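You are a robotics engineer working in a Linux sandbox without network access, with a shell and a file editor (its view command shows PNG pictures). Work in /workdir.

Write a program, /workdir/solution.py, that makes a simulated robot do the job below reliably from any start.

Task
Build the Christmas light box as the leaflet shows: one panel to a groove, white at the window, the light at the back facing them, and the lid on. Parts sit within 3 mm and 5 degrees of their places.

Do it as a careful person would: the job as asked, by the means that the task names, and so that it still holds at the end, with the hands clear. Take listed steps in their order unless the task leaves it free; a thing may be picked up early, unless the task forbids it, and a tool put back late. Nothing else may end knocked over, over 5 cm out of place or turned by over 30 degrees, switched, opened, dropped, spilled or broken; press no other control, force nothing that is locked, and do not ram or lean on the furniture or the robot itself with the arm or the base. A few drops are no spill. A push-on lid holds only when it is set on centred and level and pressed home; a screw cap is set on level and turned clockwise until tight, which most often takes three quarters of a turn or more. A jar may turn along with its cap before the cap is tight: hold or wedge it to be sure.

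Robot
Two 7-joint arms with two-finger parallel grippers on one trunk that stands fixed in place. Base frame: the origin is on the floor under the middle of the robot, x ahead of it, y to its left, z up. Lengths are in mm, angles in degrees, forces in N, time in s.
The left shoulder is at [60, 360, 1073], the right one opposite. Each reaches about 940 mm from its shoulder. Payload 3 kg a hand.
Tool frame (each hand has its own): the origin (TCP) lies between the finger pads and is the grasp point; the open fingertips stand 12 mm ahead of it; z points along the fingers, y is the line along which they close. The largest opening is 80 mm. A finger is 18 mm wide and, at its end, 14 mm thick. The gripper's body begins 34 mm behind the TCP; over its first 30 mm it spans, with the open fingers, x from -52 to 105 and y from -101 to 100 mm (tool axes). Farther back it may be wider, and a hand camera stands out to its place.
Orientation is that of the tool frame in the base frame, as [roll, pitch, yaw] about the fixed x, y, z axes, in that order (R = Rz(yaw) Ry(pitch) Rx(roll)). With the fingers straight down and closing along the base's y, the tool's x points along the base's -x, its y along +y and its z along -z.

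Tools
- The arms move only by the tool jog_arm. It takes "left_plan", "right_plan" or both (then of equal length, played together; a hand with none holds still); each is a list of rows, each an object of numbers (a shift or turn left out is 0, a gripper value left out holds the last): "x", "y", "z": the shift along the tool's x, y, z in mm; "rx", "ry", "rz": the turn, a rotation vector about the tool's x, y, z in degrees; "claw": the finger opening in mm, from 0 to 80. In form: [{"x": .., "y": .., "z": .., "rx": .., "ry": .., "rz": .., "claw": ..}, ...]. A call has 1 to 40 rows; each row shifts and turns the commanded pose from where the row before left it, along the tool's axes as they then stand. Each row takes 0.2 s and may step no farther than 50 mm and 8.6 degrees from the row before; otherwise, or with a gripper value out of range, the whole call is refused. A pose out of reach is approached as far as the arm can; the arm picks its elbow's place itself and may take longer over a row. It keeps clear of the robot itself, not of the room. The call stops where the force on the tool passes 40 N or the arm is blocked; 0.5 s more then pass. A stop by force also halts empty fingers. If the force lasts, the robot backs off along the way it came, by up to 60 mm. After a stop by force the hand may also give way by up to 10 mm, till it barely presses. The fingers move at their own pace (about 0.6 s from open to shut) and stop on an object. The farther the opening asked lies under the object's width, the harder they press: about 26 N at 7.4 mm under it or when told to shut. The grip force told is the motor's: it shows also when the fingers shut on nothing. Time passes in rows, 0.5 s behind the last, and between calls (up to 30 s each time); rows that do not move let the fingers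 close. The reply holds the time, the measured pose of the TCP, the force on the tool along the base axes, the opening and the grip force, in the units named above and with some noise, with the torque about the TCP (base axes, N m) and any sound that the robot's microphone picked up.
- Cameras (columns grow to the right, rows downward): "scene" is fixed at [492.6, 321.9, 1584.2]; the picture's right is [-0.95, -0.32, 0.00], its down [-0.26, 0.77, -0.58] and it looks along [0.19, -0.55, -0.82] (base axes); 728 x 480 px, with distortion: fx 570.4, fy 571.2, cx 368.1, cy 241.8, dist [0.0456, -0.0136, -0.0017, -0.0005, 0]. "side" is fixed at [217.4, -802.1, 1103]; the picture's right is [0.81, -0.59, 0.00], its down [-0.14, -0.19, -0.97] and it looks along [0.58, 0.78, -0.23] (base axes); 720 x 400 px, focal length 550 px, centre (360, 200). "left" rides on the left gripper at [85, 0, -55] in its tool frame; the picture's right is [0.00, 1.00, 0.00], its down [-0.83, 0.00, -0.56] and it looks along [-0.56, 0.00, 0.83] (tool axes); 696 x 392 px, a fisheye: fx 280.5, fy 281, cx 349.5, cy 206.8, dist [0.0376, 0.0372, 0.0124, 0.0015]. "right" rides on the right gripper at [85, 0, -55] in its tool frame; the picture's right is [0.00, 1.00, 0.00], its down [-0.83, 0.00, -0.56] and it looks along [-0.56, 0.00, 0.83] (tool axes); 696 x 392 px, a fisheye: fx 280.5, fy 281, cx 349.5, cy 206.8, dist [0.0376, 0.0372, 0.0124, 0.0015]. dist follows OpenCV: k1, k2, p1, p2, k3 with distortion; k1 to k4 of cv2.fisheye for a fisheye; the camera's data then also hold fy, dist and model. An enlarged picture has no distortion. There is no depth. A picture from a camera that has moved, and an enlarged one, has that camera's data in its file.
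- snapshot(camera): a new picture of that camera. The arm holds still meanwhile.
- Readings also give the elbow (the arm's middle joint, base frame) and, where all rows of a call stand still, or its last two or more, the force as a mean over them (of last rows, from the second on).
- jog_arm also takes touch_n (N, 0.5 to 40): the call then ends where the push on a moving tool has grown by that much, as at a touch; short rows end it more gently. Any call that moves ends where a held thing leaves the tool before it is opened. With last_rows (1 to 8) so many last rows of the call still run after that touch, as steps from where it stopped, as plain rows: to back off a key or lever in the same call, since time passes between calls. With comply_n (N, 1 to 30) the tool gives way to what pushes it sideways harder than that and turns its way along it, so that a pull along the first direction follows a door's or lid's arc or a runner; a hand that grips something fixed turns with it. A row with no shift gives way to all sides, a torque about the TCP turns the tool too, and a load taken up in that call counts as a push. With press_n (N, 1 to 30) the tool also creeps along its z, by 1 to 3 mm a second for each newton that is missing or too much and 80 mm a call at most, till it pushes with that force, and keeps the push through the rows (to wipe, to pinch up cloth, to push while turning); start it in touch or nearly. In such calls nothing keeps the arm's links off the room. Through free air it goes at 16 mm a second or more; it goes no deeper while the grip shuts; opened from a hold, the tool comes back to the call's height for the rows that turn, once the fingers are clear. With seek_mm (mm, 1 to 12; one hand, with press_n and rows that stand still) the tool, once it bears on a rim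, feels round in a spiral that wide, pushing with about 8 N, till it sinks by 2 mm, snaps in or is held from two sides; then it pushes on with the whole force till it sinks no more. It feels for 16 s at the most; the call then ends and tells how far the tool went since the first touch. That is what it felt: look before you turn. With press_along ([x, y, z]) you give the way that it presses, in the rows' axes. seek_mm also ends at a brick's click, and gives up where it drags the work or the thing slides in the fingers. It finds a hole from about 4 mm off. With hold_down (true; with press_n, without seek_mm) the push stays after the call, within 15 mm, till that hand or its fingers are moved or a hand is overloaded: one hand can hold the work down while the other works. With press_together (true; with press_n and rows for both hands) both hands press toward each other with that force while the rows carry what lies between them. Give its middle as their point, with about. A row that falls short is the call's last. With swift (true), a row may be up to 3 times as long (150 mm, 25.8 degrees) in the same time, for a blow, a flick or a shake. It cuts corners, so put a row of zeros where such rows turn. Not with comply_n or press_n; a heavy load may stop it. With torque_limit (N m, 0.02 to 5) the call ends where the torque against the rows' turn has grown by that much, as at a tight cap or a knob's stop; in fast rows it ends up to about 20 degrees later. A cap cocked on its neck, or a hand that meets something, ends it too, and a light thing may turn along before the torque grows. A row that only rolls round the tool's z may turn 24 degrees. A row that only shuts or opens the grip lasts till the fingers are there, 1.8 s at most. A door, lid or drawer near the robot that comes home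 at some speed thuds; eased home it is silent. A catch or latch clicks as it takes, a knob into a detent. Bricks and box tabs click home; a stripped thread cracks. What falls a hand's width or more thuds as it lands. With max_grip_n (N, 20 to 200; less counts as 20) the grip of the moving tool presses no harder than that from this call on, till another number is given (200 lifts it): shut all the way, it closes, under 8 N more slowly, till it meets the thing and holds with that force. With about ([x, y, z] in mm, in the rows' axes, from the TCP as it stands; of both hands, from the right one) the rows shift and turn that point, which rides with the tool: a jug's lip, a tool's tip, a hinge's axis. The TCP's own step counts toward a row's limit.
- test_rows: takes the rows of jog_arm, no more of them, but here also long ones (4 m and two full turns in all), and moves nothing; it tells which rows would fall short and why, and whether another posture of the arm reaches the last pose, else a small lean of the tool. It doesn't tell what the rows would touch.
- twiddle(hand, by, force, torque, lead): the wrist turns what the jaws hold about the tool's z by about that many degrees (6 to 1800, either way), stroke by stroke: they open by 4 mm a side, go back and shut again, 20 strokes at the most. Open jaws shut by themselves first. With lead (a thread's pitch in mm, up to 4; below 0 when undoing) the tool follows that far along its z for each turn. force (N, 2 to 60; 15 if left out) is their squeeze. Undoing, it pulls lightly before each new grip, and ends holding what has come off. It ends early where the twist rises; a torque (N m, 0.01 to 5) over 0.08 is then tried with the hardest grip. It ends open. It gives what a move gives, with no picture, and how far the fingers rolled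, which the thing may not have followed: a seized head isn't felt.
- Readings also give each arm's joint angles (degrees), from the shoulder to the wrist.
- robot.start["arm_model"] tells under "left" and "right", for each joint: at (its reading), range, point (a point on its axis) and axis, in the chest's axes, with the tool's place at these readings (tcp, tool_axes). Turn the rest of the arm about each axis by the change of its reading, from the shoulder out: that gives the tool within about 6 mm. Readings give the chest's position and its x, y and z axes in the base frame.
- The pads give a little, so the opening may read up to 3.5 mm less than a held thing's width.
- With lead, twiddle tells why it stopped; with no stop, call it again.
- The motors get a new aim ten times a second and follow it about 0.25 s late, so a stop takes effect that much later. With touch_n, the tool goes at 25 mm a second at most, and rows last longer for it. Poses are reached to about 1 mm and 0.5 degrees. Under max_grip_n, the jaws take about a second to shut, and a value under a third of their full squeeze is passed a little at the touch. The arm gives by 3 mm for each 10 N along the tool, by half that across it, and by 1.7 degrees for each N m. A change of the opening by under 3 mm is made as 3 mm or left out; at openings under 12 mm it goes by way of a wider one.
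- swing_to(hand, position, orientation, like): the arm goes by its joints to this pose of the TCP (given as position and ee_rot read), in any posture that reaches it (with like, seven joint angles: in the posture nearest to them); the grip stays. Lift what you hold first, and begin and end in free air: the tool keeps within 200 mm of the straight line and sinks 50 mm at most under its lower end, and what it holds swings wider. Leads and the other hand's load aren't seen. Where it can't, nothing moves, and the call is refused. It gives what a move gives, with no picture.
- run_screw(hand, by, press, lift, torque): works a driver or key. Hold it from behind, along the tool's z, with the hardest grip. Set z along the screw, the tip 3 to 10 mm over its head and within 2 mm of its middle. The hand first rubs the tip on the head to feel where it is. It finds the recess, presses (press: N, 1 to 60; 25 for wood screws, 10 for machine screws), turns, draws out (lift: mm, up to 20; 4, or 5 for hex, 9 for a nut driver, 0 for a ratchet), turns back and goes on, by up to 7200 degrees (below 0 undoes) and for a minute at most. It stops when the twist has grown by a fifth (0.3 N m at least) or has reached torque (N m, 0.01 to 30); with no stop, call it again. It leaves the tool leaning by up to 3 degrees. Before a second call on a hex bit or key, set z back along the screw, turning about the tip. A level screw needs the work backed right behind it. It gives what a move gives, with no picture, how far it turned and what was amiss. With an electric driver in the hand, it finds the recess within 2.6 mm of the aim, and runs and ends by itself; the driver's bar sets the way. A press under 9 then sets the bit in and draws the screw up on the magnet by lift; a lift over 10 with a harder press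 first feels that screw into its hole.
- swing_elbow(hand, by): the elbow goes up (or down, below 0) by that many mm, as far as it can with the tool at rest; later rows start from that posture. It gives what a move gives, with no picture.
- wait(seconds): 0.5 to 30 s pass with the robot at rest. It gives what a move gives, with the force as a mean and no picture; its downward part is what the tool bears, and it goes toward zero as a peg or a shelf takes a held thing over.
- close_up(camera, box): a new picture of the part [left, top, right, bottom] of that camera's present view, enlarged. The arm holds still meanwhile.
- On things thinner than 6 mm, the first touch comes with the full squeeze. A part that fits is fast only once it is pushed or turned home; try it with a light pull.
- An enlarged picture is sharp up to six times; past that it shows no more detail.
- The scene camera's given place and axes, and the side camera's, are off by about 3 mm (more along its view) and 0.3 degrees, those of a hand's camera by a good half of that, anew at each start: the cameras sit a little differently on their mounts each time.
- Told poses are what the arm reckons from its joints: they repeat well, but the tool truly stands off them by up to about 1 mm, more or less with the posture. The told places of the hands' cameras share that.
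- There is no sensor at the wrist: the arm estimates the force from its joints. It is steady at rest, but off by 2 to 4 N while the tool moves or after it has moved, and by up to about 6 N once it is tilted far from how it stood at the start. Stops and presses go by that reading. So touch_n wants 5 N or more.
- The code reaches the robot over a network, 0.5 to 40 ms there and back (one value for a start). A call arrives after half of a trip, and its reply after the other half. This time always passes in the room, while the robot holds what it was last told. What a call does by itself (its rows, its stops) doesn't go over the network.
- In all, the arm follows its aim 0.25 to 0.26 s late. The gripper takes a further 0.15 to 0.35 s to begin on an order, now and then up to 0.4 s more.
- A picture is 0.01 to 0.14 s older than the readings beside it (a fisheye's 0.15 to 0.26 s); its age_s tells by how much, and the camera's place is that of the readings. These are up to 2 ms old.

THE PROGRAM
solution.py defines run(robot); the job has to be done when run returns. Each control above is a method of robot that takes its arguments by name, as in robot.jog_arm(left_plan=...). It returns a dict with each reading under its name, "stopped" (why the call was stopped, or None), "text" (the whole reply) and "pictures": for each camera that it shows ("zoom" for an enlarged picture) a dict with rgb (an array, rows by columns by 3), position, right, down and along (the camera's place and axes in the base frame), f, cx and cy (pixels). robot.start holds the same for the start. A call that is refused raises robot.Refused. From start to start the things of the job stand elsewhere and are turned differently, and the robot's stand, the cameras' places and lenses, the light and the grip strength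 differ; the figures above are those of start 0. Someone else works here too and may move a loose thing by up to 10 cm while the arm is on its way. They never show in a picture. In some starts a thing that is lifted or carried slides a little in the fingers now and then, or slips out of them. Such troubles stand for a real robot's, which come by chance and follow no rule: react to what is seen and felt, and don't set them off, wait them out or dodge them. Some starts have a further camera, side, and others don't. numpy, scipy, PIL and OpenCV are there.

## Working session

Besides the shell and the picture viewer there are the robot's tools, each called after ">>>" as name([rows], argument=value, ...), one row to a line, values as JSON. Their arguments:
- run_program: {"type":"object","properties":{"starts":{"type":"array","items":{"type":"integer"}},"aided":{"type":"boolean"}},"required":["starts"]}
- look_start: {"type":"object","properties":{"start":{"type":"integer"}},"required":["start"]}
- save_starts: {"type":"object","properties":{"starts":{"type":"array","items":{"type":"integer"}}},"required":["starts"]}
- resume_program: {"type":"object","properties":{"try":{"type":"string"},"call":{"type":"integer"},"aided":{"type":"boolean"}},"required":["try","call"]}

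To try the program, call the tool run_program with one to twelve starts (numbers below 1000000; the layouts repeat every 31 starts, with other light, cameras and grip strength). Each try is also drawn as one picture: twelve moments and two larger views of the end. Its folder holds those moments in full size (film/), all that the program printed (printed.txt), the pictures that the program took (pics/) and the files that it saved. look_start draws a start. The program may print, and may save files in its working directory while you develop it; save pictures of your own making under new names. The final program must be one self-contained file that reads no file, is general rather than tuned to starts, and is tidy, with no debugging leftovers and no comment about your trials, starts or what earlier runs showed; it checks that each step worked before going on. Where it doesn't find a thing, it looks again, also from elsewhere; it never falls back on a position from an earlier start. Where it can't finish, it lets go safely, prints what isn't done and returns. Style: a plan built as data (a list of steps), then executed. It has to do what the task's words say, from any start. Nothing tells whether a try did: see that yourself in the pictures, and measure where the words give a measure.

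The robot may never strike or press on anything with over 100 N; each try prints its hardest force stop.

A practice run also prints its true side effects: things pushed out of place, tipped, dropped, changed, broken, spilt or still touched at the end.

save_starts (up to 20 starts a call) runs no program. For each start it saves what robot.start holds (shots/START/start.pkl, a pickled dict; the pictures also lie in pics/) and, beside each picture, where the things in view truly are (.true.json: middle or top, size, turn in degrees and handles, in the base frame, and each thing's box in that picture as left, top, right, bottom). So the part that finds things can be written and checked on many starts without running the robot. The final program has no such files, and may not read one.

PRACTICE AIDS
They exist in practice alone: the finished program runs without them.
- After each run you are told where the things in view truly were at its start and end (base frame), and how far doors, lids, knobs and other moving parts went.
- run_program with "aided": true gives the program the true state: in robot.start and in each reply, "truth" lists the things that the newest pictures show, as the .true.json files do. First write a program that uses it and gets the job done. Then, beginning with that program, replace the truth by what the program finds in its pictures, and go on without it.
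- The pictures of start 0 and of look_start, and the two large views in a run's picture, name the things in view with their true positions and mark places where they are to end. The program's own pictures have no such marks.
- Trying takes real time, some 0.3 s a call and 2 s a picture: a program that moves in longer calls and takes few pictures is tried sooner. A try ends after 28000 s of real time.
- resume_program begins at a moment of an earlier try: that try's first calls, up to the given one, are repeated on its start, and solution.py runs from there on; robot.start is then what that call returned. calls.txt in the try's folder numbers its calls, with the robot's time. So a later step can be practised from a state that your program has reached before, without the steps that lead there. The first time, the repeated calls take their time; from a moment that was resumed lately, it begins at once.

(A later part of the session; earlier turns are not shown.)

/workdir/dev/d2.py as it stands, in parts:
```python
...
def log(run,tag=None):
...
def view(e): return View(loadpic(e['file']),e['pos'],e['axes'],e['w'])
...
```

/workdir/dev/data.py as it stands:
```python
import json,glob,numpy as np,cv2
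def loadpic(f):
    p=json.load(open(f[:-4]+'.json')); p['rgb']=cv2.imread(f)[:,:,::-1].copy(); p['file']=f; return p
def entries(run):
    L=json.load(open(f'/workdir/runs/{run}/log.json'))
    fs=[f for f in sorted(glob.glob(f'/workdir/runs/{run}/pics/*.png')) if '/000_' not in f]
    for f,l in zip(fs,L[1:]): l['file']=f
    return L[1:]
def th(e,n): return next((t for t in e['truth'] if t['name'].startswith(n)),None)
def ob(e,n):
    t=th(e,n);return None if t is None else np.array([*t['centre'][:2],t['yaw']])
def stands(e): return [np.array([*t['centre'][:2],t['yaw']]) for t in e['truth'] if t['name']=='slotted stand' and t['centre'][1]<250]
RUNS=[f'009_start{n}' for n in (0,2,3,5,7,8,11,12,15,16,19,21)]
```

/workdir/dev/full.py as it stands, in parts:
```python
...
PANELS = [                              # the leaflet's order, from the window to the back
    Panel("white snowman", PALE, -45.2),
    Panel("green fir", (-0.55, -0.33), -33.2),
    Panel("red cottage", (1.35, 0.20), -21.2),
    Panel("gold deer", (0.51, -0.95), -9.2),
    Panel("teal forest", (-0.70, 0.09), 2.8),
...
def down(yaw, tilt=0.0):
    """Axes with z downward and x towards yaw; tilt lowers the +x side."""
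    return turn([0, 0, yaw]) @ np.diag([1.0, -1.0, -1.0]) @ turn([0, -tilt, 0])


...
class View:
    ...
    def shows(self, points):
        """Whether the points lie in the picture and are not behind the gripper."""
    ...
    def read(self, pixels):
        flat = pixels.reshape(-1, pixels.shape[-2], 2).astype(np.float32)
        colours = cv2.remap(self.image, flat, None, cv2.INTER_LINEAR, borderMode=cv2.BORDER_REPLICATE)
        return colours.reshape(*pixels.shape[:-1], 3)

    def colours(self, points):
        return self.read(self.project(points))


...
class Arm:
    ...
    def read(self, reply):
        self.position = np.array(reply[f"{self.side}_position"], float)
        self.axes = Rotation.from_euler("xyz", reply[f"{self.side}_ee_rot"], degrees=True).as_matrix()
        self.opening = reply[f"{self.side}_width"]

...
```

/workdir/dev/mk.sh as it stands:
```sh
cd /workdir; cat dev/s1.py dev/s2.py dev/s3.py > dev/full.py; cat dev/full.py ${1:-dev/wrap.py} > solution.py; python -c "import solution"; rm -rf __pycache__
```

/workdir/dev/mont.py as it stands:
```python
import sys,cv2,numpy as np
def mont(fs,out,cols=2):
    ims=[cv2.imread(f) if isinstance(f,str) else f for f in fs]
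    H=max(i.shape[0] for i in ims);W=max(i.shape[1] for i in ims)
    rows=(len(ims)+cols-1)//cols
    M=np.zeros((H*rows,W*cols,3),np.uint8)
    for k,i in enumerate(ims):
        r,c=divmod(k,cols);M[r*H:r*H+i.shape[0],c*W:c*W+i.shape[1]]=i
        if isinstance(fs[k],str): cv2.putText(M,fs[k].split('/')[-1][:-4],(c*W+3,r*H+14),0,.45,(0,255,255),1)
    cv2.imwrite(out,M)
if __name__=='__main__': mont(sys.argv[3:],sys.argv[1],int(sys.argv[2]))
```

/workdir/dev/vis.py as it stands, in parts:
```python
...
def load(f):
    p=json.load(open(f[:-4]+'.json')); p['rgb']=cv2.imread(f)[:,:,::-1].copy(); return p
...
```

```bash
cd /workdir; for p in 012 014 018 019 020 024 025 027 028 030 034; do for d in runs/${p}_*; do if grep -q "Not done" $d/printed.txt; then echo "== $d: $(grep -v 'Not done' $d/printed.txt | cut -c24-130 | head -3 | tr '\n' '|')"; grep -h LOCATE $d/notes.txt 2>/dev/null | tail -1 | sed 's/  */ /g' | cut -c1-150; fi; done; done; grep -h "DROP" runs/015*/notes.txt | grep MISS | sed 's/  */ /g' | cut -c1-130; python - <<'E'
import json,glob
f=sorted(glob.glob('/workdir/shots/*/pics/*scene*.true.json'))[0]
d=json.load(open(f)); print(type(d), list(d)[:5])
for t in d.get('things', []): 
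    if 'panel' in t['name'] or 'stand' in t['name'] or 'lid' in t['name']: print(t)
E
```

```text
== runs/012_start1:  put the green fir panel in: stopped in row 6 (right hand): the held thing left the tool; the commanded pos| put the green fir panel in: the fingers closed to 0.0 mm, not on the 2.0 mm expected.| put the green fir panel in: the fingers closed to 0.0 mm, not on the 2.0 mm expected.|
== runs/012_start2:  put the red cottage panel in: the panel stuck in its groove.| put the red cottage panel in: the panel stuck in its groove.| put the red cottage panel in: the looks at the panel over its groove do not agree.|
== runs/012_start7:  put the white snowman panel in: stopped in row 15 (right hand): the held thing left the tool; the commande| put the white snowman panel in: the fingers closed to 0.0 mm, not on the 2.0 mm expected.| put the white snowman panel in: the fingers closed to 0.0 mm, not on the 2.0 mm expected.|
== runs/012_start8:  put the green fir panel in: stopped in row 5 (right hand): the held thing left the tool; the commanded pos| put the red cottage panel in: stopped in row 4 (right hand): the held thing left the tool; the commanded p| put the red cottage panel in: stopped in row 4 (right hand): the held thing left the tool; the commanded p|
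== runs/014_start2:  put the white snowman panel in: the panel turned in the fingers.| put the white snowman panel in: stopped in row 5 (right hand): the held thing left the tool; the commanded| put the white snowman panel in: the fingers closed to 0.0 mm, not on the 2.0 mm expected.|
== runs/018_start130:  put the gold deer panel in: stopped in row 6 (right hand): the held thing left the tool; the commanded pos| put the gold deer panel in: the fingers closed to 0.0 mm, not on the 2.0 mm expected.| put the gold deer panel in: the fingers closed to 0.0 mm, not on the 2.0 mm expected.|
265 380 LOCATE gold [768.8 -6.8 817.5] [-49.4 1.2 0.6] 0.89 err [-1. 0.7 1.4] true [736.0, 0.0, 788.0] tilt 52
== runs/019_start145:  put the white snowman panel in: the looks at the panel over its groove do not agree.| put the white snowman panel in: the panel turned in the fingers.| put the white snowman panel in: the panel turned in the fingers.|
152 178 LOCATE white [548.5 6. 840. ] [-0. -0. -0.] 0.39 err [-1.3 1.3 -1. ] true [550.0, 5.0, 793.0] tilt 0
== runs/024_start165:  put the purple mountain panel in: stopped in row 4 (right hand): the held thing left the tool; the command| put the light panel in: stopped in row 6 (right hand): the held thing left the tool; the commanded pose is| put the light panel in: stopped in row 5 (right hand): the held thing left the tool; the commanded pose is|
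392 508 LOCATE light [ 733.4 -345.9 762.9] [90. -0.6 0.6] 0.65 err [ 0.3 2.1 -1.6] true [776.0, -367.0, 765.0] tilt 90
== runs/025_start25:  bring the left stand within reach: there is no room to slide the left stand.| bring the left stand within reach: there is no room to slide the left stand.| bring the left stand within reach: there is no room to slide the left stand.|
== runs/028_start322:  put the light panel in: the panel is not to be seen in the hand.| put the light panel in: the panel is not to be seen in the hand.| put the light panel in: the panel is not to be seen in the hand.|
== runs/030_start403:  put the blue sky panel in: stopped in row 5 (right hand): the held thing left the tool; the commanded pose| put the lid on: stopped in row 7 (right hand): the held thing left the tool; the commanded pose is now the| put the lid on: stopped in row 7 (right hand): the force on the tool passed its limit at 97 N (the reading|
198 226 LOCATE blue [789.2 13.4 842.6] [-0.7 0. 0. ] 0.69 err [ 1.8 -5. -3.6] true [784.0, 16.0, 793.0] tilt 6
== runs/030_start422:  put the gold deer panel in: stopped in row 4 (right hand): the held thing left the tool; the commanded pos| put the gold deer panel in: stopped in row 6 (right hand): the held thing left the tool; the commanded pos| put the gold deer panel in: the fingers closed to 0.0 mm, not on the 2.0 mm expected.|
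284 398 LOCATE gold [644.9 63.7 815.9] [50.7 0.6 -0.3] 0.24 err [0.1 0.2 0.3] true [679.0, 54.0, 787.0] tilt 52
== runs/034_start451:  put the green fir panel in: stopped in row 4 (right hand): the held thing left the tool; the commanded pos| put the teal forest panel in: stopped in row 6 (right hand): the held thing left the tool; the commanded p| put the teal forest panel in: the fingers closed to 0.0 mm, not on the 2.0 mm expected.|
304 434 LOCATE teal [689.5 -69.5 758.4] [-90.8 0.8 0.9] 0.79 err [ 0.6 -2.7 0.1] true [690.0, -69.0, 761.0] tilt 90
 53 86 DROP white snowman case [ 781.4 -127.2 951. ] MISS [ 785. -124. 791.] 0 -130.00
 93 150 DROP green fir case [ 790.3 -135.6 949.7] MISS [ 790. -136. 868.] 14 -130.00
158 237 DROP red cottage carry [ 677. -287.9 949.9] MISS [ 677. -289. 806.] 0 -92.00
247 378 DROP teal forest case [ 795.9 -163.1 949.6] MISS [ 797. -161. 791.] 0 -94.00
287 442 DROP purple mountain case [ 809.7 -165. 950.1] MISS [ 809. -167. 870.] 7 -94.00
 99 153 DROP green fir high [ 716.3 -306.3 934.9] MISS [ 679. -309. 786.] 52 -86.00
120 182 DROP red cottage high [ 585.1 -315.1 929.6] MISS [ 217. -313. 1.] 90 -91.00
190 299 DROP teal forest high [635.7 30.9 947. ] MISS [586. 28. 761.] 90 -87.00
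247 395 DROP light high [ 782.3 -300.8 946.9] MISS [ 775. -301. 793.] 7 -86.00
 44 76 DROP white snowman case [ 750.7 -176.7 948.9] MISS [ 751. -170. 791.] 0 -88.00
182 272 DROP gold deer carry [744.2 -78.9 950. ] MISS [697. -6. 781.] 90 163.00
222 336 DROP teal forest case [ 797.3 -172.4 950.6] MISS [ 796. -169. 791.] 0 -88.00
270 411 DROP blue sky carry [ 811.8 -132.3 949.7] MISS [ 812. -156. 857.] 46 -89.00
111 169 DROP green fir case [ 758.9 -163.1 950.3] MISS [ 758. -161. 791.] 0 -89.00
200 304 DROP gold deer case [ 780.9 -165.2 950. ] MISS [ 781. -161. 791.] 0 -89.00
240 369 DROP teal forest carry [720. -78.2 949.9] MISS [721. -93. 798.] 13 -89.00
280 433 DROP purple mountain case [ 804.8 -162. 951. ] MISS [ 804. -159. 853.] 33 -89.00
<class 'dict'> ['time_s', 'things']
{'name': 'white snowman panel', 'centre': [617.0, 61.0, 793.0], 'size': [124.0, 2.0, 92.0], 'yaw': -100.0, 'tilt': 3, 'foot_top_z': [747.0, 839.0], 'box': [320, 351, 367, 446]}
{'name': 'green fir panel', 'centre': [714.0, -337.0, 793.0], 'size': [124.0, 2.0, 92.0], 'yaw': -86.0, 'tilt': 3, 'foot_top_z': [747.0, 839.0], 'box': [359, 141, 380, 220]}
{'name': 'red cottage panel', 'centre': [582.0, -347.0, 793.0], 'size': [124.0, 2.0, 92.0], 'yaw': -86.0, 'tilt': 3, 'foot_top_z': [747.0, 839.0], 'box': [430, 155, 451, 235]}
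{'name': 'gold deer panel', 'centre': [747.0, 38.0, 793.0], 'size': [124.0, 2.0, 92.0], 'yaw': -100.0, 'tilt': 3, 'foot_top_z': [747.0, 839.0], 'box': [237, 311, 292, 403]}
{'name': 'teal forest panel', 'centre': [682.0, 49.0, 793.0], 'size': [124.0, 2.0, 92.0], 'yaw': -100.0, 'tilt': 3, 'foot_top_z': [747.0, 839.0], 'box': [277, 330, 327, 424]}
{'name': 'purple mountain panel', 'centre': [648.0, -342.0, 793.0], 'size': [124.0, 2.0, 92.0], 'yaw': -86.0, 'tilt': 3, 'foot_top_z': [747.0, 839.0], 'box': [394, 148, 415, 228]}
{'name': 'blue sky panel', 'centre': [812.0, 27.0, 793.0], 'size': [124.0, 2.0, 92.0], 'yaw': -100.0, 'tilt': 3, 'foot_top_z': [747.0, 839.0], 'box': [198, 292, 258, 382]}
{'name': 'light panel', 'centre': [782.0, -333.0, 793.0], 'size': [124.0, 10.0, 92.0], 'yaw': -86.0, 'tilt': 0, 'foot_top_z': [747.0, 839.0], 'box': [320, 134, 347, 214]}
{'name': 'red light box lid', 'centre': [631.0, -170.0, 757.0], 'size': [141.0, 120.0, 34.0], 'yaw': -85.0, 'tilt': 0, 'foot_top_z': [740.0, 774.0], 'box': [339, 241, 427, 328]}
{'name': 'slotted stand', 'centre': [683.0, -340.0, 750.0], 'size': [142.0, 240.0, 20.0], 'yaw': -86.0, 'tilt': 0, 'foot_top_z': [740.0, 760.0], 'box': [313, 161, 451, 246]}
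{'name': 'slotted stand', 'centre': [717.0, 43.0, 750.0], 'size': [142.0, 240.0, 20.0], 'yaw': -100.0, 'tilt': 0, 'foot_top_z': [740.0, 760.0], 'box': [194, 310, 378, 462]}
```

```bash
cd /workdir; sh dev/mk.sh; cp dev/full.py solution.py; cp dev/full.py dev/full_v4.py; python - <<'E'
import ast,re,collections
src=open('solution.py').read(); tree=ast.parse(src)
names=collections.Counter(re.findall(r'[A-Za-z_][A-Za-z_0-9]*',src))
defs=[n.name for n in ast.walk(tree) if isinstance(n,(ast.FunctionDef,ast.ClassDef))]
tops=[t.id for n in tree.body if isinstance(n,ast.Assign) for tt in n.targets for t in ast.walk(tt) if isinstance(t,ast.Name)]
imps=[a.asname or a.name for n in tree.body if isinstance(n,(ast.Import,ast.ImportFrom)) for a in n.names]
print('unused:',[d for d in defs+tops+imps if names[d]<2])
print('long:',[i+1 for i,l in enumerate(src.split('\n')) if len(l)>120], len(src.split('\n')))
for f in ast.walk(tree):
    if isinstance(f,ast.FunctionDef):
        st={n.id for n in ast.walk(f) if isinstance(n,ast.Name) and isinstance(n.ctx,ast.Store)}|{a.arg for a in f.args.args}
        ld={n.id for n in ast.walk(f) if isinstance(n,ast.Name) and isinstance(n.ctx,ast.Load)}
        u=st-ld-{'_','self'}
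        if u: print(f.name,u)
E
grep -n "open(\|truth\|json" solution.py
```

```text
unused: ['run']
long: [] 1354
```

>>> run_program(starts=[500,503,506,509,512,515,518,521,524,527,529,532])

```text
start 500: the program ran to its end; ended at 309 s after 251 calls; force stops 0; side effects: none; picture: runs/035_start500/film.png
truly, at the start (base frame, mm): light box case middle [796.0, -161.0, 789.0], turned -94.0 degrees; white snowman panel middle [626.0, 2.0, 793.0], turned -71.0 degrees; green fir panel middle [802.0, -328.0, 793.0], turned -92.0 degrees; red cottage panel middle [670.0, -323.0, 793.0], turned -92.0 degrees; gold deer panel middle [750.0, 46.0, 793.0], turned -71.0 degrees; teal forest panel middle [688.0, 24.0, 793.0], turned -71.0 degrees; purple mountain panel middle [736.0, -325.0, 793.0], turned -92.0 degrees; blue sky panel middle [812.0, 67.0, 793.0], turned -71.0 degrees; light panel middle [870.0, -330.0, 793.0], turned -92.0 degrees; red light box lid middle [640.0, -165.0, 757.0], turned -90.0 degrees
truly, at the end (base frame, mm): light box case middle [794.0, -162.0, 789.0], turned -94.0 degrees; white snowman panel middle [749.0, -159.0, 791.0], turned -94.0 degrees; green fir panel middle [761.0, -160.0, 791.0], turned -94.0 degrees; red cottage panel middle [773.0, -160.0, 791.0], turned -94.0 degrees; gold deer panel middle [785.0, -161.0, 791.0], turned -94.0 degrees; teal forest panel middle [797.0, -162.0, 791.0], turned -94.0 degrees; purple mountain panel middle [809.0, -163.0, 791.0], turned -94.0 degrees; blue sky panel middle [821.0, -163.0, 791.0], turned -94.0 degrees; light panel middle [838.0, -164.0, 791.0], turned -94.0 degrees; red light box lid middle [793.0, -162.0, 844.0], turned -94.0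 degrees; slotted stand middle [771.0, -327.0, 750.0], turned -92.0 degrees
The light box is built.

start 503: the program ran to its end; ended at 288 s after 238 calls; force stops 0; side effects: none; picture: runs/035_start503/film.png
truly, at the start (base frame, mm): light box case middle [783.0, -196.0, 789.0], turned -90.0 degrees; white snowman panel middle [668.0, 68.0, 793.0], turned -105.0 degrees; green fir panel middle [735.0, -376.0, 793.0], turned -97.0 degrees; red cottage panel middle [604.0, -359.0, 793.0], turned -97.0 degrees; gold deer panel middle [795.0, 34.0, 793.0], turned -105.0 degrees; teal forest panel middle [731.0, 51.0, 793.0], turned -105.0 degrees; purple mountain panel middle [670.0, -368.0, 793.0], turned -97.0 degrees; blue sky panel middle [859.0, 17.0, 793.0], turned -105.0 degrees; light panel middle [803.0, -385.0, 793.0], turned -97.0 degrees; red light box lid middle [628.0, -182.0, 757.0], turned -174.0 degrees; model lamp post middle [675.0, 230.0, 775.0], turned -90.0 degrees; gold tree middle [745.0, 230.0, 777.0], turned -90.0 degrees; slotted stand middle [766.0, 42.0, 750.0], turned -105.0 degrees; tiny present middle [610.0, 230.0, 754.0], turned -90.0 degrees; snowman figure middle [680.0, 305.0, 770.0], turned -90.0 degrees; red roof middle [840.0, 215.0, 774.0], turned -90.0 degrees
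truly, at the end (base frame, mm): light box case middle [781.0, -198.0, 789.0], turned -89.0 degrees; white snowman panel middle [736.0, -198.0, 791.0], turned -89.0 degrees; green fir panel middle [748.0, -199.0, 791.0], turned -88.0 degrees; red cottage panel middle [760.0, -198.0, 791.0], turned -88.0 degrees; gold deer panel middle [772.0, -198.0, 791.0], turned -88.0 degrees; teal forest panel middle [784.0, -197.0, 791.0], turned -89.0 degrees; purple mountain panel middle [796.0, -197.0, 791.0], turned -89.0 degrees; blue sky panel middle [808.0, -197.0, 791.0], turned -89.0 degrees; light panel middle [824.0, -197.0, 791.0], turned -89.0 degrees; red light box lid middle [781.0, -197.0, 844.0], turned -88.0 degrees; slotted stand middle [705.0, -372.0, 750.0], turned -97.0 degrees; low wall middle [707.0, 675.0, 774.0], turned -90.0 degrees
The light box is built.

start 506: the program ran to its end; ended at 279 s after 239 calls; force stops 0; side effects: none; picture: runs/035_start506/film.png
truly, at the start (base frame, mm): light box case middle [795.0, -157.0, 789.0], turned -84.0 degrees; white snowman panel middle [581.0, 23.0, 793.0], turned -90.0 degrees; green fir panel middle [709.0, -371.0, 793.0], turned -94.0 degrees; red cottage panel middle [577.0, -361.0, 793.0], turned -94.0 degrees; gold deer panel middle [713.0, 23.0, 793.0], turned -90.0 degrees; teal forest panel middle [647.0, 23.0, 793.0], turned -90.0 degrees; purple mountain panel middle [643.0, -366.0, 793.0], turned -94.0 degrees; blue sky panel middle [779.0, 23.0, 793.0], turned -90.0 degrees; light panel middle [777.0, -376.0, 793.0], turned -94.0 degrees; red light box lid middle [638.0, -179.0, 757.0], turned -97.0 degrees; slotted stand middle [678.0, -368.0, 750.0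], turned -94.0 degrees; tiny present middle [610.0, 230.0, 754.0], turned -90.0 degrees; slotted stand middle [683.0, 23.0, 750.0], turned -90.0 degrees; model lamp post middle [675.0, 230.0, 775.0], turned -90.0 degrees
truly, at the end (base frame, mm): light box case middle [785.0, -162.0, 789.0], turned -88.0 degrees; white snowman panel middle [740.0, -164.0, 791.0], turned -88.0 degrees; green fir panel middle [752.0, -163.0, 791.0], turned -88.0 degrees; red cottage panel middle [764.0, -163.0, 791.0], turned -88.0 degrees; gold deer panel middle [776.0, -162.0, 791.0], turned -88.0 degrees; teal forest panel middle [788.0, -163.0, 791.0], turned -88.0 degrees; purple mountain panel middle [800.0, -162.0, 791.0], turned -88.0 degrees; blue sky panel middle [812.0, -162.0, 791.0], turned -88.0 degrees; light panel middle [828.0, -160.0, 791.0], turned -88.0 degrees; red light box lid middle [784.0, -163.0, 844.0], turned -88.0 degrees; slotted stand middle [678.0, -368.0, 750.0], turned -94.0 degrees; low wall middle [707.0, 675.0, 774.0], turned -90.0 degrees
The light box is built.

start 509: the program ran to its end; ended at 296 s after 246 calls; force stops 0; side effects: none; picture: runs/035_start509/film.png
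truly, at the start (base frame, mm): light box case middle [811.0, -146.0, 789.0], turned -97.0 degrees; white snowman panel middle [635.0, 75.0, 793.0], turned -104.0 degrees; green fir panel middle [783.0, -347.0, 793.0], turned -85.0 degrees; red cottage panel middle [651.0, -358.0, 793.0], turned -85.0 degrees; gold deer panel middle [763.0, 42.0, 793.0], turned -104.0 degrees; teal forest panel middle [699.0, 58.0, 793.0], turned -104.0 degrees; purple mountain panel middle [717.0, -353.0, 793.0], turned -85.0 degrees; blue sky panel middle [827.0, 26.0, 793.0], turned -104.0 degrees; light panel middle [851.0, -342.0, 793.0], turned -85.0 degrees; red light box lid middle [633.0, -154.0, 757.0], turned 107.0 degrees; slotted stand middle [734.0, 50.0, 750.0], turned -104.0 degrees; model lamp post middle [675.0, 230.0, 775.0], turned -90.0 degrees; tiny present middle [610.0, 230.0, 754.0], turned -90.0 degrees; gold tree middle [745.0, 230.0, 777.0], turned -90.0 degrees; red roof middle [840.0, 215.0, 774.0], turned -90.0 degrees; snowman figure middle [680.0, 305.0, 770.0], turned -90.0 degrees
truly, at the end (base frame, mm): light box case middle [799.0, -154.0, 789.0], turned -102.0 degrees; white snowman panel middle [754.0, -144.0, 791.0], turned -102.0 degrees; green fir panel middle [766.0, -147.0, 791.0], turned -102.0 degrees; red cottage panel middle [778.0, -149.0, 791.0], turned -102.0 degrees; gold deer panel middle [790.0, -151.0, 791.0], turned -102.0 degrees; teal forest panel middle [802.0, -154.0, 791.0], turned -102.0 degrees; purple mountain panel middle [813.0, -156.0, 791.0], turned -102.0 degrees; blue sky panel middle [825.0, -159.0, 791.0], turned -102.0 degrees; light panel middle [841.0, -162.0, 791.0], turned -102.0 degrees; red light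 box lid middle [799.0, -153.0, 844.0], turned 79.0 degrees; slotted stand middle [752.0, -350.0, 750.0], turned -85.0 degrees; low wall middle [707.0, 675.0, 774.0], turned -90.0 degrees
The light box is built.

start 512: the program ran to its end; ended at 343 s after 279 calls; force stops 0; side effects: none; picture: runs/035_start512/film.png
truly, at the start (base frame, mm): light box case middle [840.0, -179.0, 789.0], turned -90.0 degrees; white snowman panel middle [649.0, 32.0, 793.0], turned -87.0 degrees; green fir panel middle [737.0, -372.0, 793.0], turned -97.0 degrees; red cottage panel middle [606.0, -355.0, 793.0], turned -97.0 degrees; gold deer panel middle [781.0, 38.0, 793.0], turned -87.0 degrees; teal forest panel middle [715.0, 35.0, 793.0], turned -87.0 degrees; purple mountain panel middle [671.0, -363.0, 793.0], turned -97.0 degrees; blue sky panel middle [847.0, 41.0, 793.0], turned -87.0 degrees; light panel middle [805.0, -380.0, 793.0], turned -97.0 degrees; red light box lid middle [689.0, -156.0, 757.0], turned -73.0 degrees; slotted stand middle [751.0, 37.0, 750.0], turned -87.0 degrees; model lamp post middle [675.0, 230.0, 775.0], turned -90.0 degrees; tiny present middle [610.0, 230.0, 754.0], turned -90.0 degrees; gold tree middle [745.0, 230.0, 777.0], turned -90.0 degrees; battery tea light middle [610.0, 300.0, 760.0], turned -90.0 degrees; snowman figure middle [680.0, 305.0, 770.0], turned -90.0 degrees
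truly, at the end (base frame, mm): light box case middle [805.0, -189.0, 789.0], turned -104.0 degrees; white snowman panel middle [761.0, -178.0, 791.0], turned -104.0 degrees; green fir panel middle [773.0, -181.0, 791.0], turned -104.0 degrees; red cottage panel middle [785.0, -185.0, 791.0], turned -104.0 degrees; gold deer panel middle [797.0, -188.0, 791.0], turned -104.0 degrees; teal forest panel middle [808.0, -190.0, 791.0], turned -104.0 degrees; purple mountain panel middle [820.0, -193.0, 791.0], turned -104.0 degrees; blue sky panel middle [831.0, -196.0, 791.0], turned -104.0 degrees; light panel middle [847.0, -200.0, 791.0], turned -104.0 degrees; red light box lid middle [805.0, -190.0, 844.0], turned -104.0 degrees; slotted stand middle [706.0, -368.0, 750.0], turned -97.0 degrees; low wall middle [707.0, 675.0, 774.0], turned -90.0 degrees
Setback while trying to put the green fir panel in: the panel caught on the case.
The light box is built.

start 515: the program ran to its end; ended at 330 s after 262 calls; force stops 0; side effects: none; picture: runs/035_start515/film.png
truly, at the start (base frame, mm): light box case middle [795.0, -160.0, 789.0], turned -29.0 degrees; white snowman panel middle [594.0, 79.0, 793.0], turned -105.0 degrees; green fir panel middle [793.0, -349.0, 793.0], turned -79.0 degrees; red cottage panel middle [663.0, -373.0, 793.0], turned -79.0 degrees; gold deer panel middle [722.0, 44.0, 793.0], turned -105.0 degrees; teal forest panel middle [658.0, 62.0, 793.0], turned -105.0 degrees; purple mountain panel middle [728.0, -361.0, 793.0], turned -79.0 degrees; blue sky panel middle [785.0, 27.0, 793.0], turned -105.0 degrees; light panel middle [860.0, -336.0, 793.0], turned -79.0 degrees; red light box lid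 middle [611.0, -164.0, 757.0], turned -81.0 degrees; tiny present middle [610.0, 230.0, 754.0], turned -90.0 degrees; model lamp post middle [675.0, 230.0, 775.0], turned -90.0 degrees; slotted stand middle [692.0, 52.0, 750.0], turned -105.0 degrees; battery tea light middle [610.0, 300.0, 760.0], turned -90.0 degrees; gold tree middle [745.0, 230.0, 777.0], turned -90.0 degrees; snowman figure middle [680.0, 305.0, 770.0], turned -90.0 degrees
truly, at the end (base frame, mm): light box case middle [752.0, -168.0, 789.0], turned -33.0 degrees; white snowman panel middle [727.0, -206.0, 791.0], turned -34.0 degrees; green fir panel middle [734.0, -196.0, 791.0], turned -34.0 degrees; red cottage panel middle [741.0, -186.0, 791.0], turned -34.0 degrees; gold deer panel middle [747.0, -175.0, 791.0], turned -33.0 degrees; teal forest panel middle [754.0, -166.0, 791.0], turned -33.0 degrees; purple mountain panel middle [760.0, -155.0, 791.0], turned -33.0 degrees; blue sky panel middle [767.0, -145.0, 791.0], turned -33.0 degrees; light panel middle [776.0, -131.0, 791.0], turned -33.0 degrees; red light box lid middle [751.0, -169.0, 844.0], turned -33.0 degrees; slotted stand middle [763.0, -353.0, 750.0], turned -79.0 degrees; low wall middle [707.0, 675.0, 774.0], turned -90.0 degrees
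The light box is built.

start 518: the program ran to its end; ended at 376 s after 265 calls; force stops 0; side effects: none; picture: runs/035_start518/film.png
truly, at the start (base frame, mm): light box case middle [784.0, -136.0, 789.0], turned 87.0 degrees; white snowman panel middle [619.0, 78.0, 793.0], turned -95.0 degrees; green fir panel middle [808.0, -360.0, 793.0], turned -92.0 degrees; red cottage panel middle [676.0, -356.0, 793.0], turned -92.0 degrees; gold deer panel middle [751.0, 66.0, 793.0], turned -95.0 degrees; teal forest panel middle [685.0, 72.0, 793.0], turned -95.0 degrees; purple mountain panel middle [742.0, -358.0, 793.0], turned -92.0 degrees; blue sky panel middle [817.0, 60.0, 793.0], turned -95.0 degrees; light panel middle [877.0, -362.0, 793.0], turned -92.0 degrees; red light box lid middle [630.0, -173.0, 757.0], turned -81.0 degrees; model lamp post middle [675.0, 230.0, 775.0], turned -90.0 degrees; tiny present middle [610.0, 230.0, 754.0], turned -90.0 degrees; gold tree middle [745.0, 230.0, 777.0], turned -90.0 degrees; slotted stand middle [721.0, 69.0, 750.0], turned -95.0 degrees; snowman figure middle [680.0, 305.0, 770.0], turned -90.0 degrees; battery tea light middle [610.0, 300.0, 760.0], turned -90.0 degrees
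truly, at the end (base frame, mm): light box case middle [760.0, -144.0, 789.0], turned 97.0 degrees; white snowman panel middle [805.0, -138.0, 791.0], turned 97.0 degrees; green fir panel middle [793.0, -140.0, 791.0], turned 97.0 degrees; red cottage panel middle [781.0, -142.0, 791.0], turned 97.0 degrees; gold deer panel middle [769.0, -144.0, 791.0], turned 97.0 degrees; teal forest panel middle [757.0, -144.0, 791.0], turned 97.0 degrees; purple mountain panel middle [745.0, -147.0, 791.0], turned 97.0 degrees; blue sky panel middle [734.0, -148.0, 791.0], turned 97.0 degrees; light panel middle [717.0, -150.0, 791.0], turned 97.0 degrees; red light box lid middle [760.0, -145.0, 844.0], turned -83.0 degrees; slotted stand middle [779.0, -362.0, 750.0], turned -92.0 degrees; low wall middle [707.0, 675.0, 774.0], turned -90.0 degrees
The light box is built.

start 521: the program ran to its end; ended at 354 s after 260 calls; force stops 0; side effects: none; picture: runs/035_start521/film.png
truly, at the start (base frame, mm): light box case middle [843.0, -189.0, 789.0], turned 10.0 degrees; white snowman panel middle [717.0, 8.0, 793.0], turned -72.0 degrees; green fir panel middle [771.0, -372.0, 793.0], turned -91.0 degrees; red cottage panel middle [639.0, -371.0, 793.0], turned -91.0 degrees; gold deer panel middle [843.0, 48.0, 793.0], turned -72.0 degrees; teal forest panel middle [780.0, 28.0, 793.0], turned -72.0 degrees; purple mountain panel middle [705.0, -371.0, 793.0], turned -91.0 degrees; blue sky panel middle [906.0, 68.0, 793.0], turned -72.0 degrees; light panel middle [840.0, -373.0, 793.0], turned -91.0 degrees; red light box lid middle [676.0, -172.0, 757.0], turned -93.0 degrees; slotted stand middle [741.0, -372.0, 750.0], turned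 -91.0 degrees; low wall middle [757.0, 675.0, 774.0], turned -90.0 degrees; battery tea light middle [660.0, 300.0, 760.0], turned -90.0 degrees
truly, at the end (base frame, mm): light box case middle [769.0, -202.0, 789.0], turned 11.0 degrees; white snowman panel middle [777.0, -247.0, 791.0], turned 11.0 degrees; green fir panel middle [775.0, -235.0, 791.0], turned 11.0 degrees; red cottage panel middle [773.0, -223.0, 791.0], turned 11.0 degrees; gold deer panel middle [770.0, -211.0, 791.0], turned 11.0 degrees; teal forest panel middle [769.0, -199.0, 791.0], turned 11.0 degrees; purple mountain panel middle [766.0, -188.0, 791.0], turned 11.0 degrees; blue sky panel middle [763.0, -176.0, 791.0], turned 11.0 degrees; light panel middle [761.0, -160.0, 791.0], turned 11.0 degrees; red light box lid middle [769.0, -203.0, 844.0], turned 11.0 degrees; slotted stand middle [741.0, -372.0, 750.0], turned -91.0 degrees; low wall middle [757.0, 675.0, 774.0], turned -90.0 degrees; battery tea light middle [660.0, 300.0, 760.0], turned -90.0 degrees
The light box is built.

start 524: the program ran to its end; ended at 313 s after 254 calls; force stops 0; side effects: none; picture: runs/035_start524/film.png
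truly, at the start (base frame, mm): light box case middle [819.0, -109.0, 789.0], turned -79.0 degrees; white snowman panel middle [649.0, 68.0, 793.0], turned -87.0 degrees; green fir panel middle [770.0, -324.0, 793.0], turned -89.0 degrees; red cottage panel middle [639.0, -326.0, 793.0], turned -89.0 degrees; gold deer panel middle [780.0, 75.0, 793.0], turned -87.0 degrees; teal forest panel middle [715.0, 72.0, 793.0], turned -87.0 degrees; purple mountain panel middle [705.0, -325.0, 793.0], turned -89.0 degrees; blue sky panel middle [846.0, 79.0, 793.0], turned -87.0 degrees; light panel middle [839.0, -323.0, 793.0], turned -89.0 degrees; red light box lid middle [660.0, -119.0, 757.0], turned -81.0 degrees; tiny present middle [660.0, 280.0, 754.0], turned -90.0 degrees; model lamp post middle [725.0, 280.0, 775.0], turned -90.0 degrees; slotted stand middle [750.0, 74.0, 750.0], turned -87.0 degrees; slotted stand middle [740.0, -324.0, 750.0], turned -89.0 degrees; gold tree middle [795.0, 280.0, 777.0], turned -90.0 degrees; battery tea light middle [660.0, 350.0, 760.0], turned -90.0 degrees
truly, at the end (base frame, mm): light box case middle [780.0, -112.0, 789.0], turned -93.0 degrees; white snowman panel middle [735.0, -109.0, 791.0], turned -93.0 degrees; green fir panel middle [747.0, -110.0, 791.0], turned -93.0 degrees; red cottage panel middle [759.0, -111.0, 791.0], turned -93.0 degrees; gold deer panel middle [771.0, -111.0, 791.0], turned -93.0 degrees; teal forest panel middle [783.0, -112.0, 791.0], turned -93.0 degrees; purple mountain panel middle [795.0, -113.0, 791.0], turned -92.0 degrees; blue sky panel middle [807.0, -113.0, 791.0], turned -93.0 degrees; light panel middle [823.0, -114.0, 791.0], turned -93.0 degrees; red light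 box lid middle [780.0, -112.0, 844.0], turned -93.0 degrees; slotted stand middle [739.0, -324.0, 750.0], turned -89.0 degrees
The light box is built.

start 527: the program ran to its end; ended at 284 s after 238 calls; force stops 0; side effects: none; picture: runs/035_start527/film.png
truly, at the start (base frame, mm): light box case middle [819.0, -153.0, 789.0], turned -130.0 degrees; white snowman panel middle [617.0, 61.0, 793.0], turned -100.0 degrees; green fir panel middle [714.0, -337.0, 793.0], turned -86.0 degrees; red cottage panel middle [582.0, -347.0, 793.0], turned -86.0 degrees; gold deer panel middle [747.0, 38.0, 793.0], turned -100.0 degrees; teal forest panel middle [682.0, 49.0, 793.0], turned -100.0 degrees; purple mountain panel middle [648.0, -342.0, 793.0], turned -86.0 degrees; blue sky panel middle [812.0, 27.0, 793.0], turned -100.0 degrees; light panel middle [782.0, -333.0, 793.0], turned -86.0 degrees; red light box lid middle [631.0, -170.0, 757.0], turned -85.0 degrees; model lamp post middle [675.0, 230.0, 775.0], turned -90.0 degrees; tiny present middle [610.0, 230.0, 754.0], turned -90.0 degrees; slotted stand middle [717.0, 43.0, 750.0], turned -100.0 degrees; gold tree middle [745.0, 230.0, 777.0], turned -90.0 degrees; slotted stand middle [683.0, -340.0, 750.0], turned -86.0 degrees; snowman figure middle [680.0, 305.0, 770.0], turned -90.0 degrees
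truly, at the end (base frame, mm): light box case middle [814.0, -157.0, 789.0], turned -129.0 degrees; white snowman panel middle [779.0, -128.0, 791.0], turned -129.0 degrees; green fir panel middle [788.0, -136.0, 791.0], turned -129.0 degrees; red cottage panel middle [798.0, -143.0, 791.0], turned -129.0 degrees; gold deer panel middle [807.0, -150.0, 791.0], turned -129.0 degrees; teal forest panel middle [816.0, -158.0, 791.0], turned -129.0 degrees; purple mountain panel middle [826.0, -166.0, 791.0], turned -129.0 degrees; blue sky panel middle [835.0, -174.0, 791.0], turned -129.0 degrees; light panel middle [848.0, -184.0, 791.0], turned -129.0 degrees; red light box lid middle [814.0, -158.0, 844.0], turned -129.0 degrees; slotted stand middle [683.0, -340.0, 750.0], turned -86.0 degrees; low wall middle [707.0, 675.0, 774.0], turned -90.0 degrees
The light box is built.

start 529: the program ran to its end; ended at 381 s after 294 calls; force stops 0; side effects: none; picture: runs/035_start529/film.png
truly, at the start (base frame, mm): light box case middle [808.0, -201.0, 789.0], turned -148.0 degrees; white snowman panel middle [639.0, 29.0, 793.0], turned -96.0 degrees; green fir panel middle [784.0, -376.0, 793.0], turned -88.0 degrees; red cottage panel middle [653.0, -380.0, 793.0], turned -88.0 degrees; gold deer panel middle [771.0, 16.0, 793.0], turned -96.0 degrees; teal forest panel middle [705.0, 23.0, 793.0], turned -96.0 degrees; purple mountain panel middle [719.0, -378.0, 793.0], turned -88.0 degrees; blue sky panel middle [836.0, 10.0, 793.0], turned -96.0 degrees; light panel middle [853.0, -374.0, 793.0], turned -88.0 degrees; red light box lid middle [634.0, -207.0, 757.0], turned -94.0 degrees; slotted stand middle [740.0, 19.0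, 750.0], turned -96.0 degrees; model lamp post middle [675.0, 180.0, 775.0], turned -90.0 degrees; tiny present middle [610.0, 180.0, 754.0], turned -90.0 degrees; gold tree middle [745.0, 180.0, 777.0], turned -90.0 degrees; snowman figure middle [680.0, 255.0, 770.0], turned -90.0 degrees; battery tea light middle [610.0, 250.0, 760.0], turned -90.0 degrees
truly, at the end (base frame, mm): light box case middle [799.0, -204.0, 789.0], turned -148.0 degrees; white snowman panel middle [775.0, -166.0, 791.0], turned -148.0 degrees; green fir panel middle [782.0, -176.0, 791.0], turned -148.0 degrees; red cottage panel middle [788.0, -187.0, 791.0], turned -147.0 degrees; gold deer panel middle [795.0, -197.0, 791.0], turned -148.0 degrees; teal forest panel middle [801.0, -207.0, 791.0], turned -147.0 degrees; purple mountain panel middle [808.0, -217.0, 791.0], turned -148.0 degrees; blue sky panel middle [814.0, -227.0, 791.0], turned -148.0 degrees; light panel middle [823.0, -240.0, 791.0], turned -148.0 degrees; red light box lid middle [799.0, -204.0, 844.0], turned -148.0 degrees; slotted stand middle [754.0, -377.0, 750.0], turned -88.0 degrees; low wall middle [707.0, 625.0, 774.0], turned -90.0 degrees
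Setback while trying to put the white snowman panel in: the panel caught on the case.
Setback while trying to put the teal forest panel in: stopped in row 4 (right hand): the held thing left the tool; the commanded pose is now the measured one.
The light box is built.

start 532: the program ran to its end; ended at 423 s after 243 calls; force stops 0; side effects: lbox cottage on the floor; picture: runs/035_start532/film.png
truly, at the start (base frame, mm): light box case middle [799.0, -140.0, 789.0], turned 85.0 degrees; white snowman panel middle [648.0, 50.0, 793.0], turned -87.0 degrees; green fir panel middle [711.0, -305.0, 793.0], turned -86.0 degrees; red cottage panel middle [579.0, -314.0, 793.0], turned -86.0 degrees; gold deer panel middle [780.0, 56.0, 793.0], turned -87.0 degrees; teal forest panel middle [714.0, 53.0, 793.0], turned -87.0 degrees; purple mountain panel middle [645.0, -310.0, 793.0], turned -86.0 degrees; blue sky panel middle [846.0, 60.0, 793.0], turned -87.0 degrees; light panel middle [779.0, -301.0, 793.0], turned -86.0 degrees; red light box lid middle [633.0, -123.0, 757.0], turned -90.0 degrees; model lamp post middle [675.0, 280.0, 775.0], turned -90.0 degrees; tiny present middle [610.0, 280.0, 754.0], turned -90.0 degrees; slotted stand middle [750.0, 55.0, 750.0], turned -87.0 degrees; gold tree middle [745.0, 280.0, 777.0], turned -90.0 degrees; snowman figure middle [680.0, 355.0, 770.0], turned -90.0 degrees; battery tea light middle [610.0, 350.0, 760.0], turned -90.0 degrees
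truly, at the end (base frame, mm): light box case middle [764.0, -142.0, 789.0], turned 100.0 degrees; white snowman panel middle [809.0, -135.0, 791.0], turned 100.0 degrees; green fir panel middle [797.0, -137.0, 791.0], turned 100.0 degrees; red cottage panel middle [561.0, -176.0, 1.0], turned -42.0 degrees; gold deer panel middle [691.0, 34.0, 793.0], turned -87.0 degrees; teal forest panel middle [626.0, 31.0, 793.0], turned -87.0 degrees; purple mountain panel middle [652.0, -309.0, 793.0], turned -86.0 degrees; blue sky panel middle [756.0, 38.0, 793.0], turned -87.0 degrees; light panel middle [779.0, -301.0, 793.0], turned -86.0 degrees; red light box lid middle [633.0, -123.0, 757.0], turned -90.0 degrees; slotted stand middle [680.0, -308.0, 750.0], turned -86.0 degrees; battery tea light middle [610.0, 350.0, 760.0], turned -90.0 degrees
Setback while trying to put the red cottage panel in: stopped in row 8 (right hand): the held thing left the tool; the commanded pose is now the measured one.
Setback while trying to put the red cottage panel in: the fingers closed to 0.0 mm, not on the 2.0 mm expected.
Setback while trying to put the red cottage panel in: the fingers closed to 0.0 mm, not on the 2.0 mm expected.
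Setback while trying to put the red cottage panel in: the fingers closed to 0.0 mm, not on the 2.0 mm expected.
Setback while trying to put the red cottage panel in: the fingers closed to 0.0 mm, not on the 2.0 mm expected.
Setback while trying to put the red cottage panel in: the fingers closed to 0.0 mm, not on the 2.0 mm expected.
Not done: put the red cottage panel in; put the gold deer panel in; put the teal forest panel in; put the purple mountain panel in; put the blue sky panel in; put the light panel in; put the lid on.
```

View /workdir/runs/035_start532/film.png

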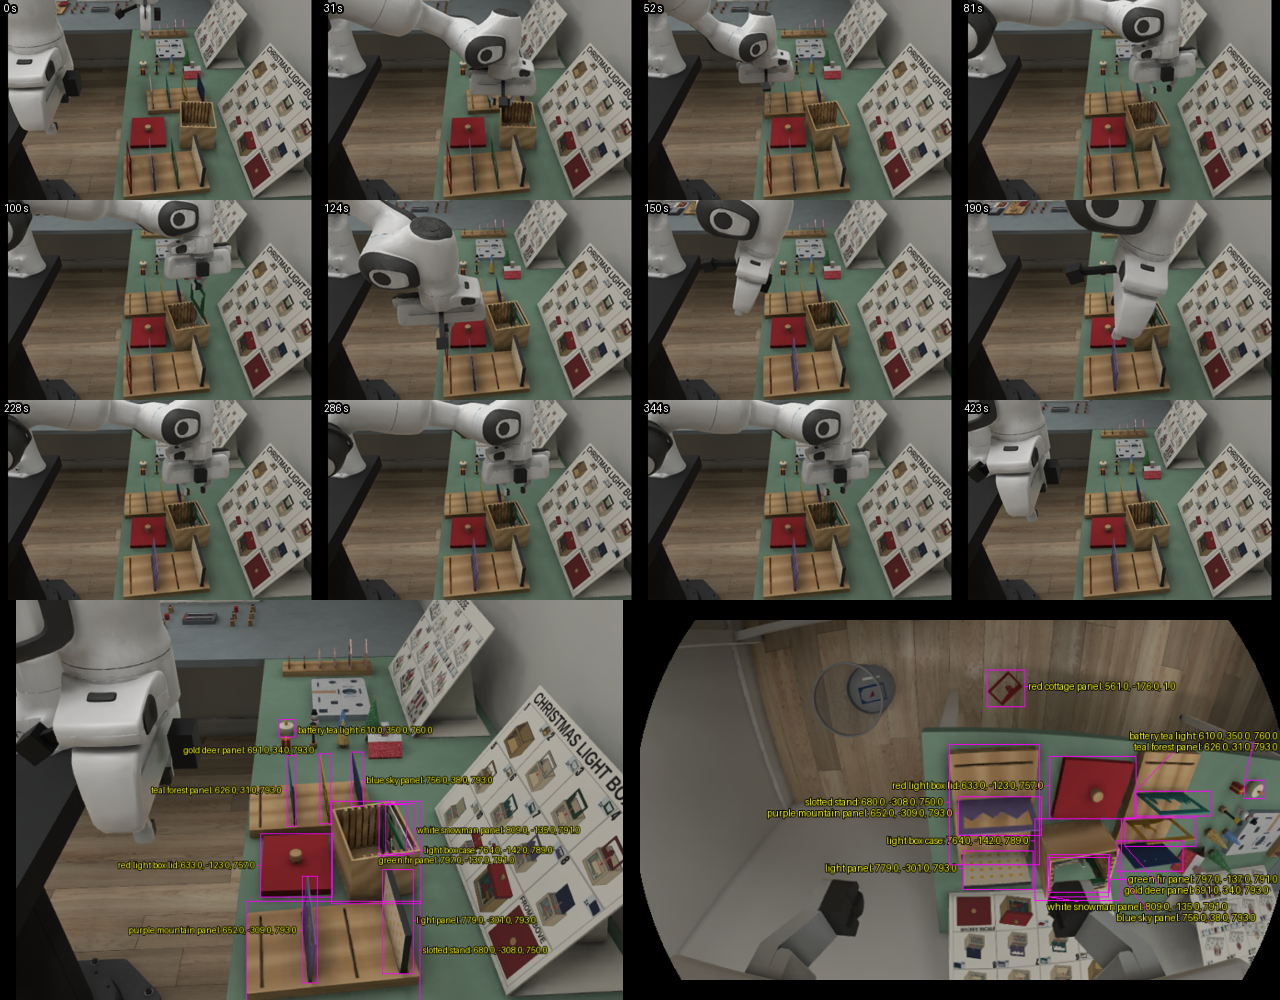

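```bash
cd /workdir; head -c 1500 runs/035_start532/calls.txt; echo; grep -n "left the tool" -r runs/035_start532/*.txt | head; sed -n 85,112p runs/035_start532/calls.txt | cut -c1-220
```

```text
1 1.4 s jog_arm
2 4.6 s jog_arm
3 6.8 s jog_arm
4 6.8 s snapshot
5 9.1 s jog_arm
6 9.2 s snapshot
7 11.5 s jog_arm
8 11.5 s snapshot
9 13.3 s jog_arm
10 13.3 s snapshot
11 15.7 s jog_arm
12 15.7 s snapshot
13 18.0 s jog_arm
14 18.0 s snapshot
15 25.5 s jog_arm
16 25.5 s snapshot
17 31.1 s jog_arm
18 31.1 s snapshot
19 34.4 s jog_arm
20 35.7 s jog_arm
21 38.3 s jog_arm
22 39.6 s jog_arm
23 40.7 s jog_arm
24 40.7 s snapshot
25 43.6 s jog_arm
26 43.6 s snapshot
27 46.9 s jog_arm
28 48.1 s jog_arm
29 52.2 s jog_arm
30 53.3 s jog_arm
31 54.4 s jog_arm
32 54.5 s snapshot
33 56.8 s jog_arm
34 56.8 s snapshot
35 60.4 s jog_arm
36 61.5 s jog_arm
37 63.2 s jog_arm
38 69.2 s jog_arm
39 69.2 s close_up
40 69.2 s close_up
41 69.3 s close_up
42 71.0 s jog_arm
43 71.1 s close_up
44 71.1 s close_up
45 71.2 s close_up
46 73.2 s jog_arm
47 73.3 s close_up
48 74.4 s jog_arm
49 74.4 s close_up
50 76.0 s jog_arm
51 76.0 s close_up
52 78.3 s jog_arm
53 79.2 s jog_arm
54 80.7 s jog_arm
55 80.7 s snapshot
56 87.5 s jog_arm
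57 87.5 s snapshot
58 91.0 s jog_arm
59 92.1 s jog_arm
60 93.8 s jog_arm
61 99.8 s jog_arm
62 99.8 s close_up
63 99.9 s close_up
64 99.9 s close_up
65 101.6 s jog_arm
66 101.7 s close_up
67 101.7 s close_up
68 101.8 s close_up
69 103.9 s jog_arm
70 103.9 s close_up
71 105.0 s jog_arm
72 105.1 s close_up
73 106.4 s jog_arm
74 106.5 s close_up
75 108.7 s jog_arm
76 109.8 s jog_arm
77 111.4 s jog_arm
78 111.4 s snapshot
79 117.9 s jog_arm
80 117.9 s snapshot
81 121.5 s jog_arm
82 122
runs/035_start532/printed.txt:1:Setback while trying to put the red cottage panel in: stopped in row 8 (right hand): the held thing left the tool; the commanded pose is now the measured one.
85 127.2 s jog_arm
86 128.2 s jog_arm
87 129.1 s jog_arm
88 132.2 s jog_arm
89 132.2 s snapshot
90 134.6 s jog_arm
91 134.6 s snapshot
92 137.1 s jog_arm
93 137.1 s snapshot
94 138.8 s jog_arm
95 138.8 s snapshot
96 141.2 s jog_arm
97 141.2 s snapshot
98 143.6 s jog_arm
99 143.6 s snapshot
100 150.2 s jog_arm
101 150.2 s snapshot
102 152.3 s jog_arm
103 152.3 s snapshot
104 154.5 s jog_arm
105 154.5 s snapshot
106 156.4 s jog_arm
107 156.5 s snapshot
108 160.2 s jog_arm
109 160.2 s snapshot
110 169.6 s jog_arm
111 169.6 s snapshot
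112 176.1 s jog_arm
```

```bash
cd /workdir; python - <<'E'
import sys; sys.path.insert(0,'dev')
from d2 import *
L=log('034_start451')
looks=[e for e in L if e['tag']=='look']
loc=[e for e in L if e['tag']=='locate'][1]
idx=[i for i,e in enumerate(looks) if e['call']==loc['call']][0]
vs=[view(e) for e in looks[idx-4:idx+1]]
top=np.array(loc['top']); q=np.array(loc['q']); print(top,q)
ims=[]
u,w=np.meshgrid(np.arange(-75,75,0.5),np.arange(-60,60,0.5))
for v in vs:
    P=top+u[...,None]*q[:,0]+w[...,None]*q[:,2]
    ims.append(np.clip(v.colours(P)*1.4,0,255).astype(np.uint8)[...,::-1])
# the standing panels, from the survey
E0=[e for e in log('034_start452') if e['tag']=='look'][:6]
T={t['name']:t for e in E0 for t in e['truth']}
ims2=[]
for p in PANELS:
    t=next(t for k,t in T.items() if k.startswith(p.name)); q=down(t['yaw']); c=np.array(t['centre'])
    P=c+u[...,None]*q[:,0]+w[...,None]*q[:,2]
    v=max((view(e) for e in E0[:3]),key=lambda v:v.shows(P).mean()*abs((c-v.origin)@q[:,1])/np.linalg.norm(c-v.origin)**2)
    ims2.append(np.clip(v.colours(P)*1.4,0,255).astype(np.uint8)[...,::-1])
z=np.zeros_like(ims[0])
cv2.imwrite('w/shapes.png',np.vstack([np.hstack(ims),np.hstack(ims2[:5]),np.hstack(ims2[5:]+[z,z])]))
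E
```

```text
[689.5 -69.8 759.3] [[-0.6  0.  -0.8]
 [-0.8  0.   0.6]
 [ 0.   1.   0. ]]
```

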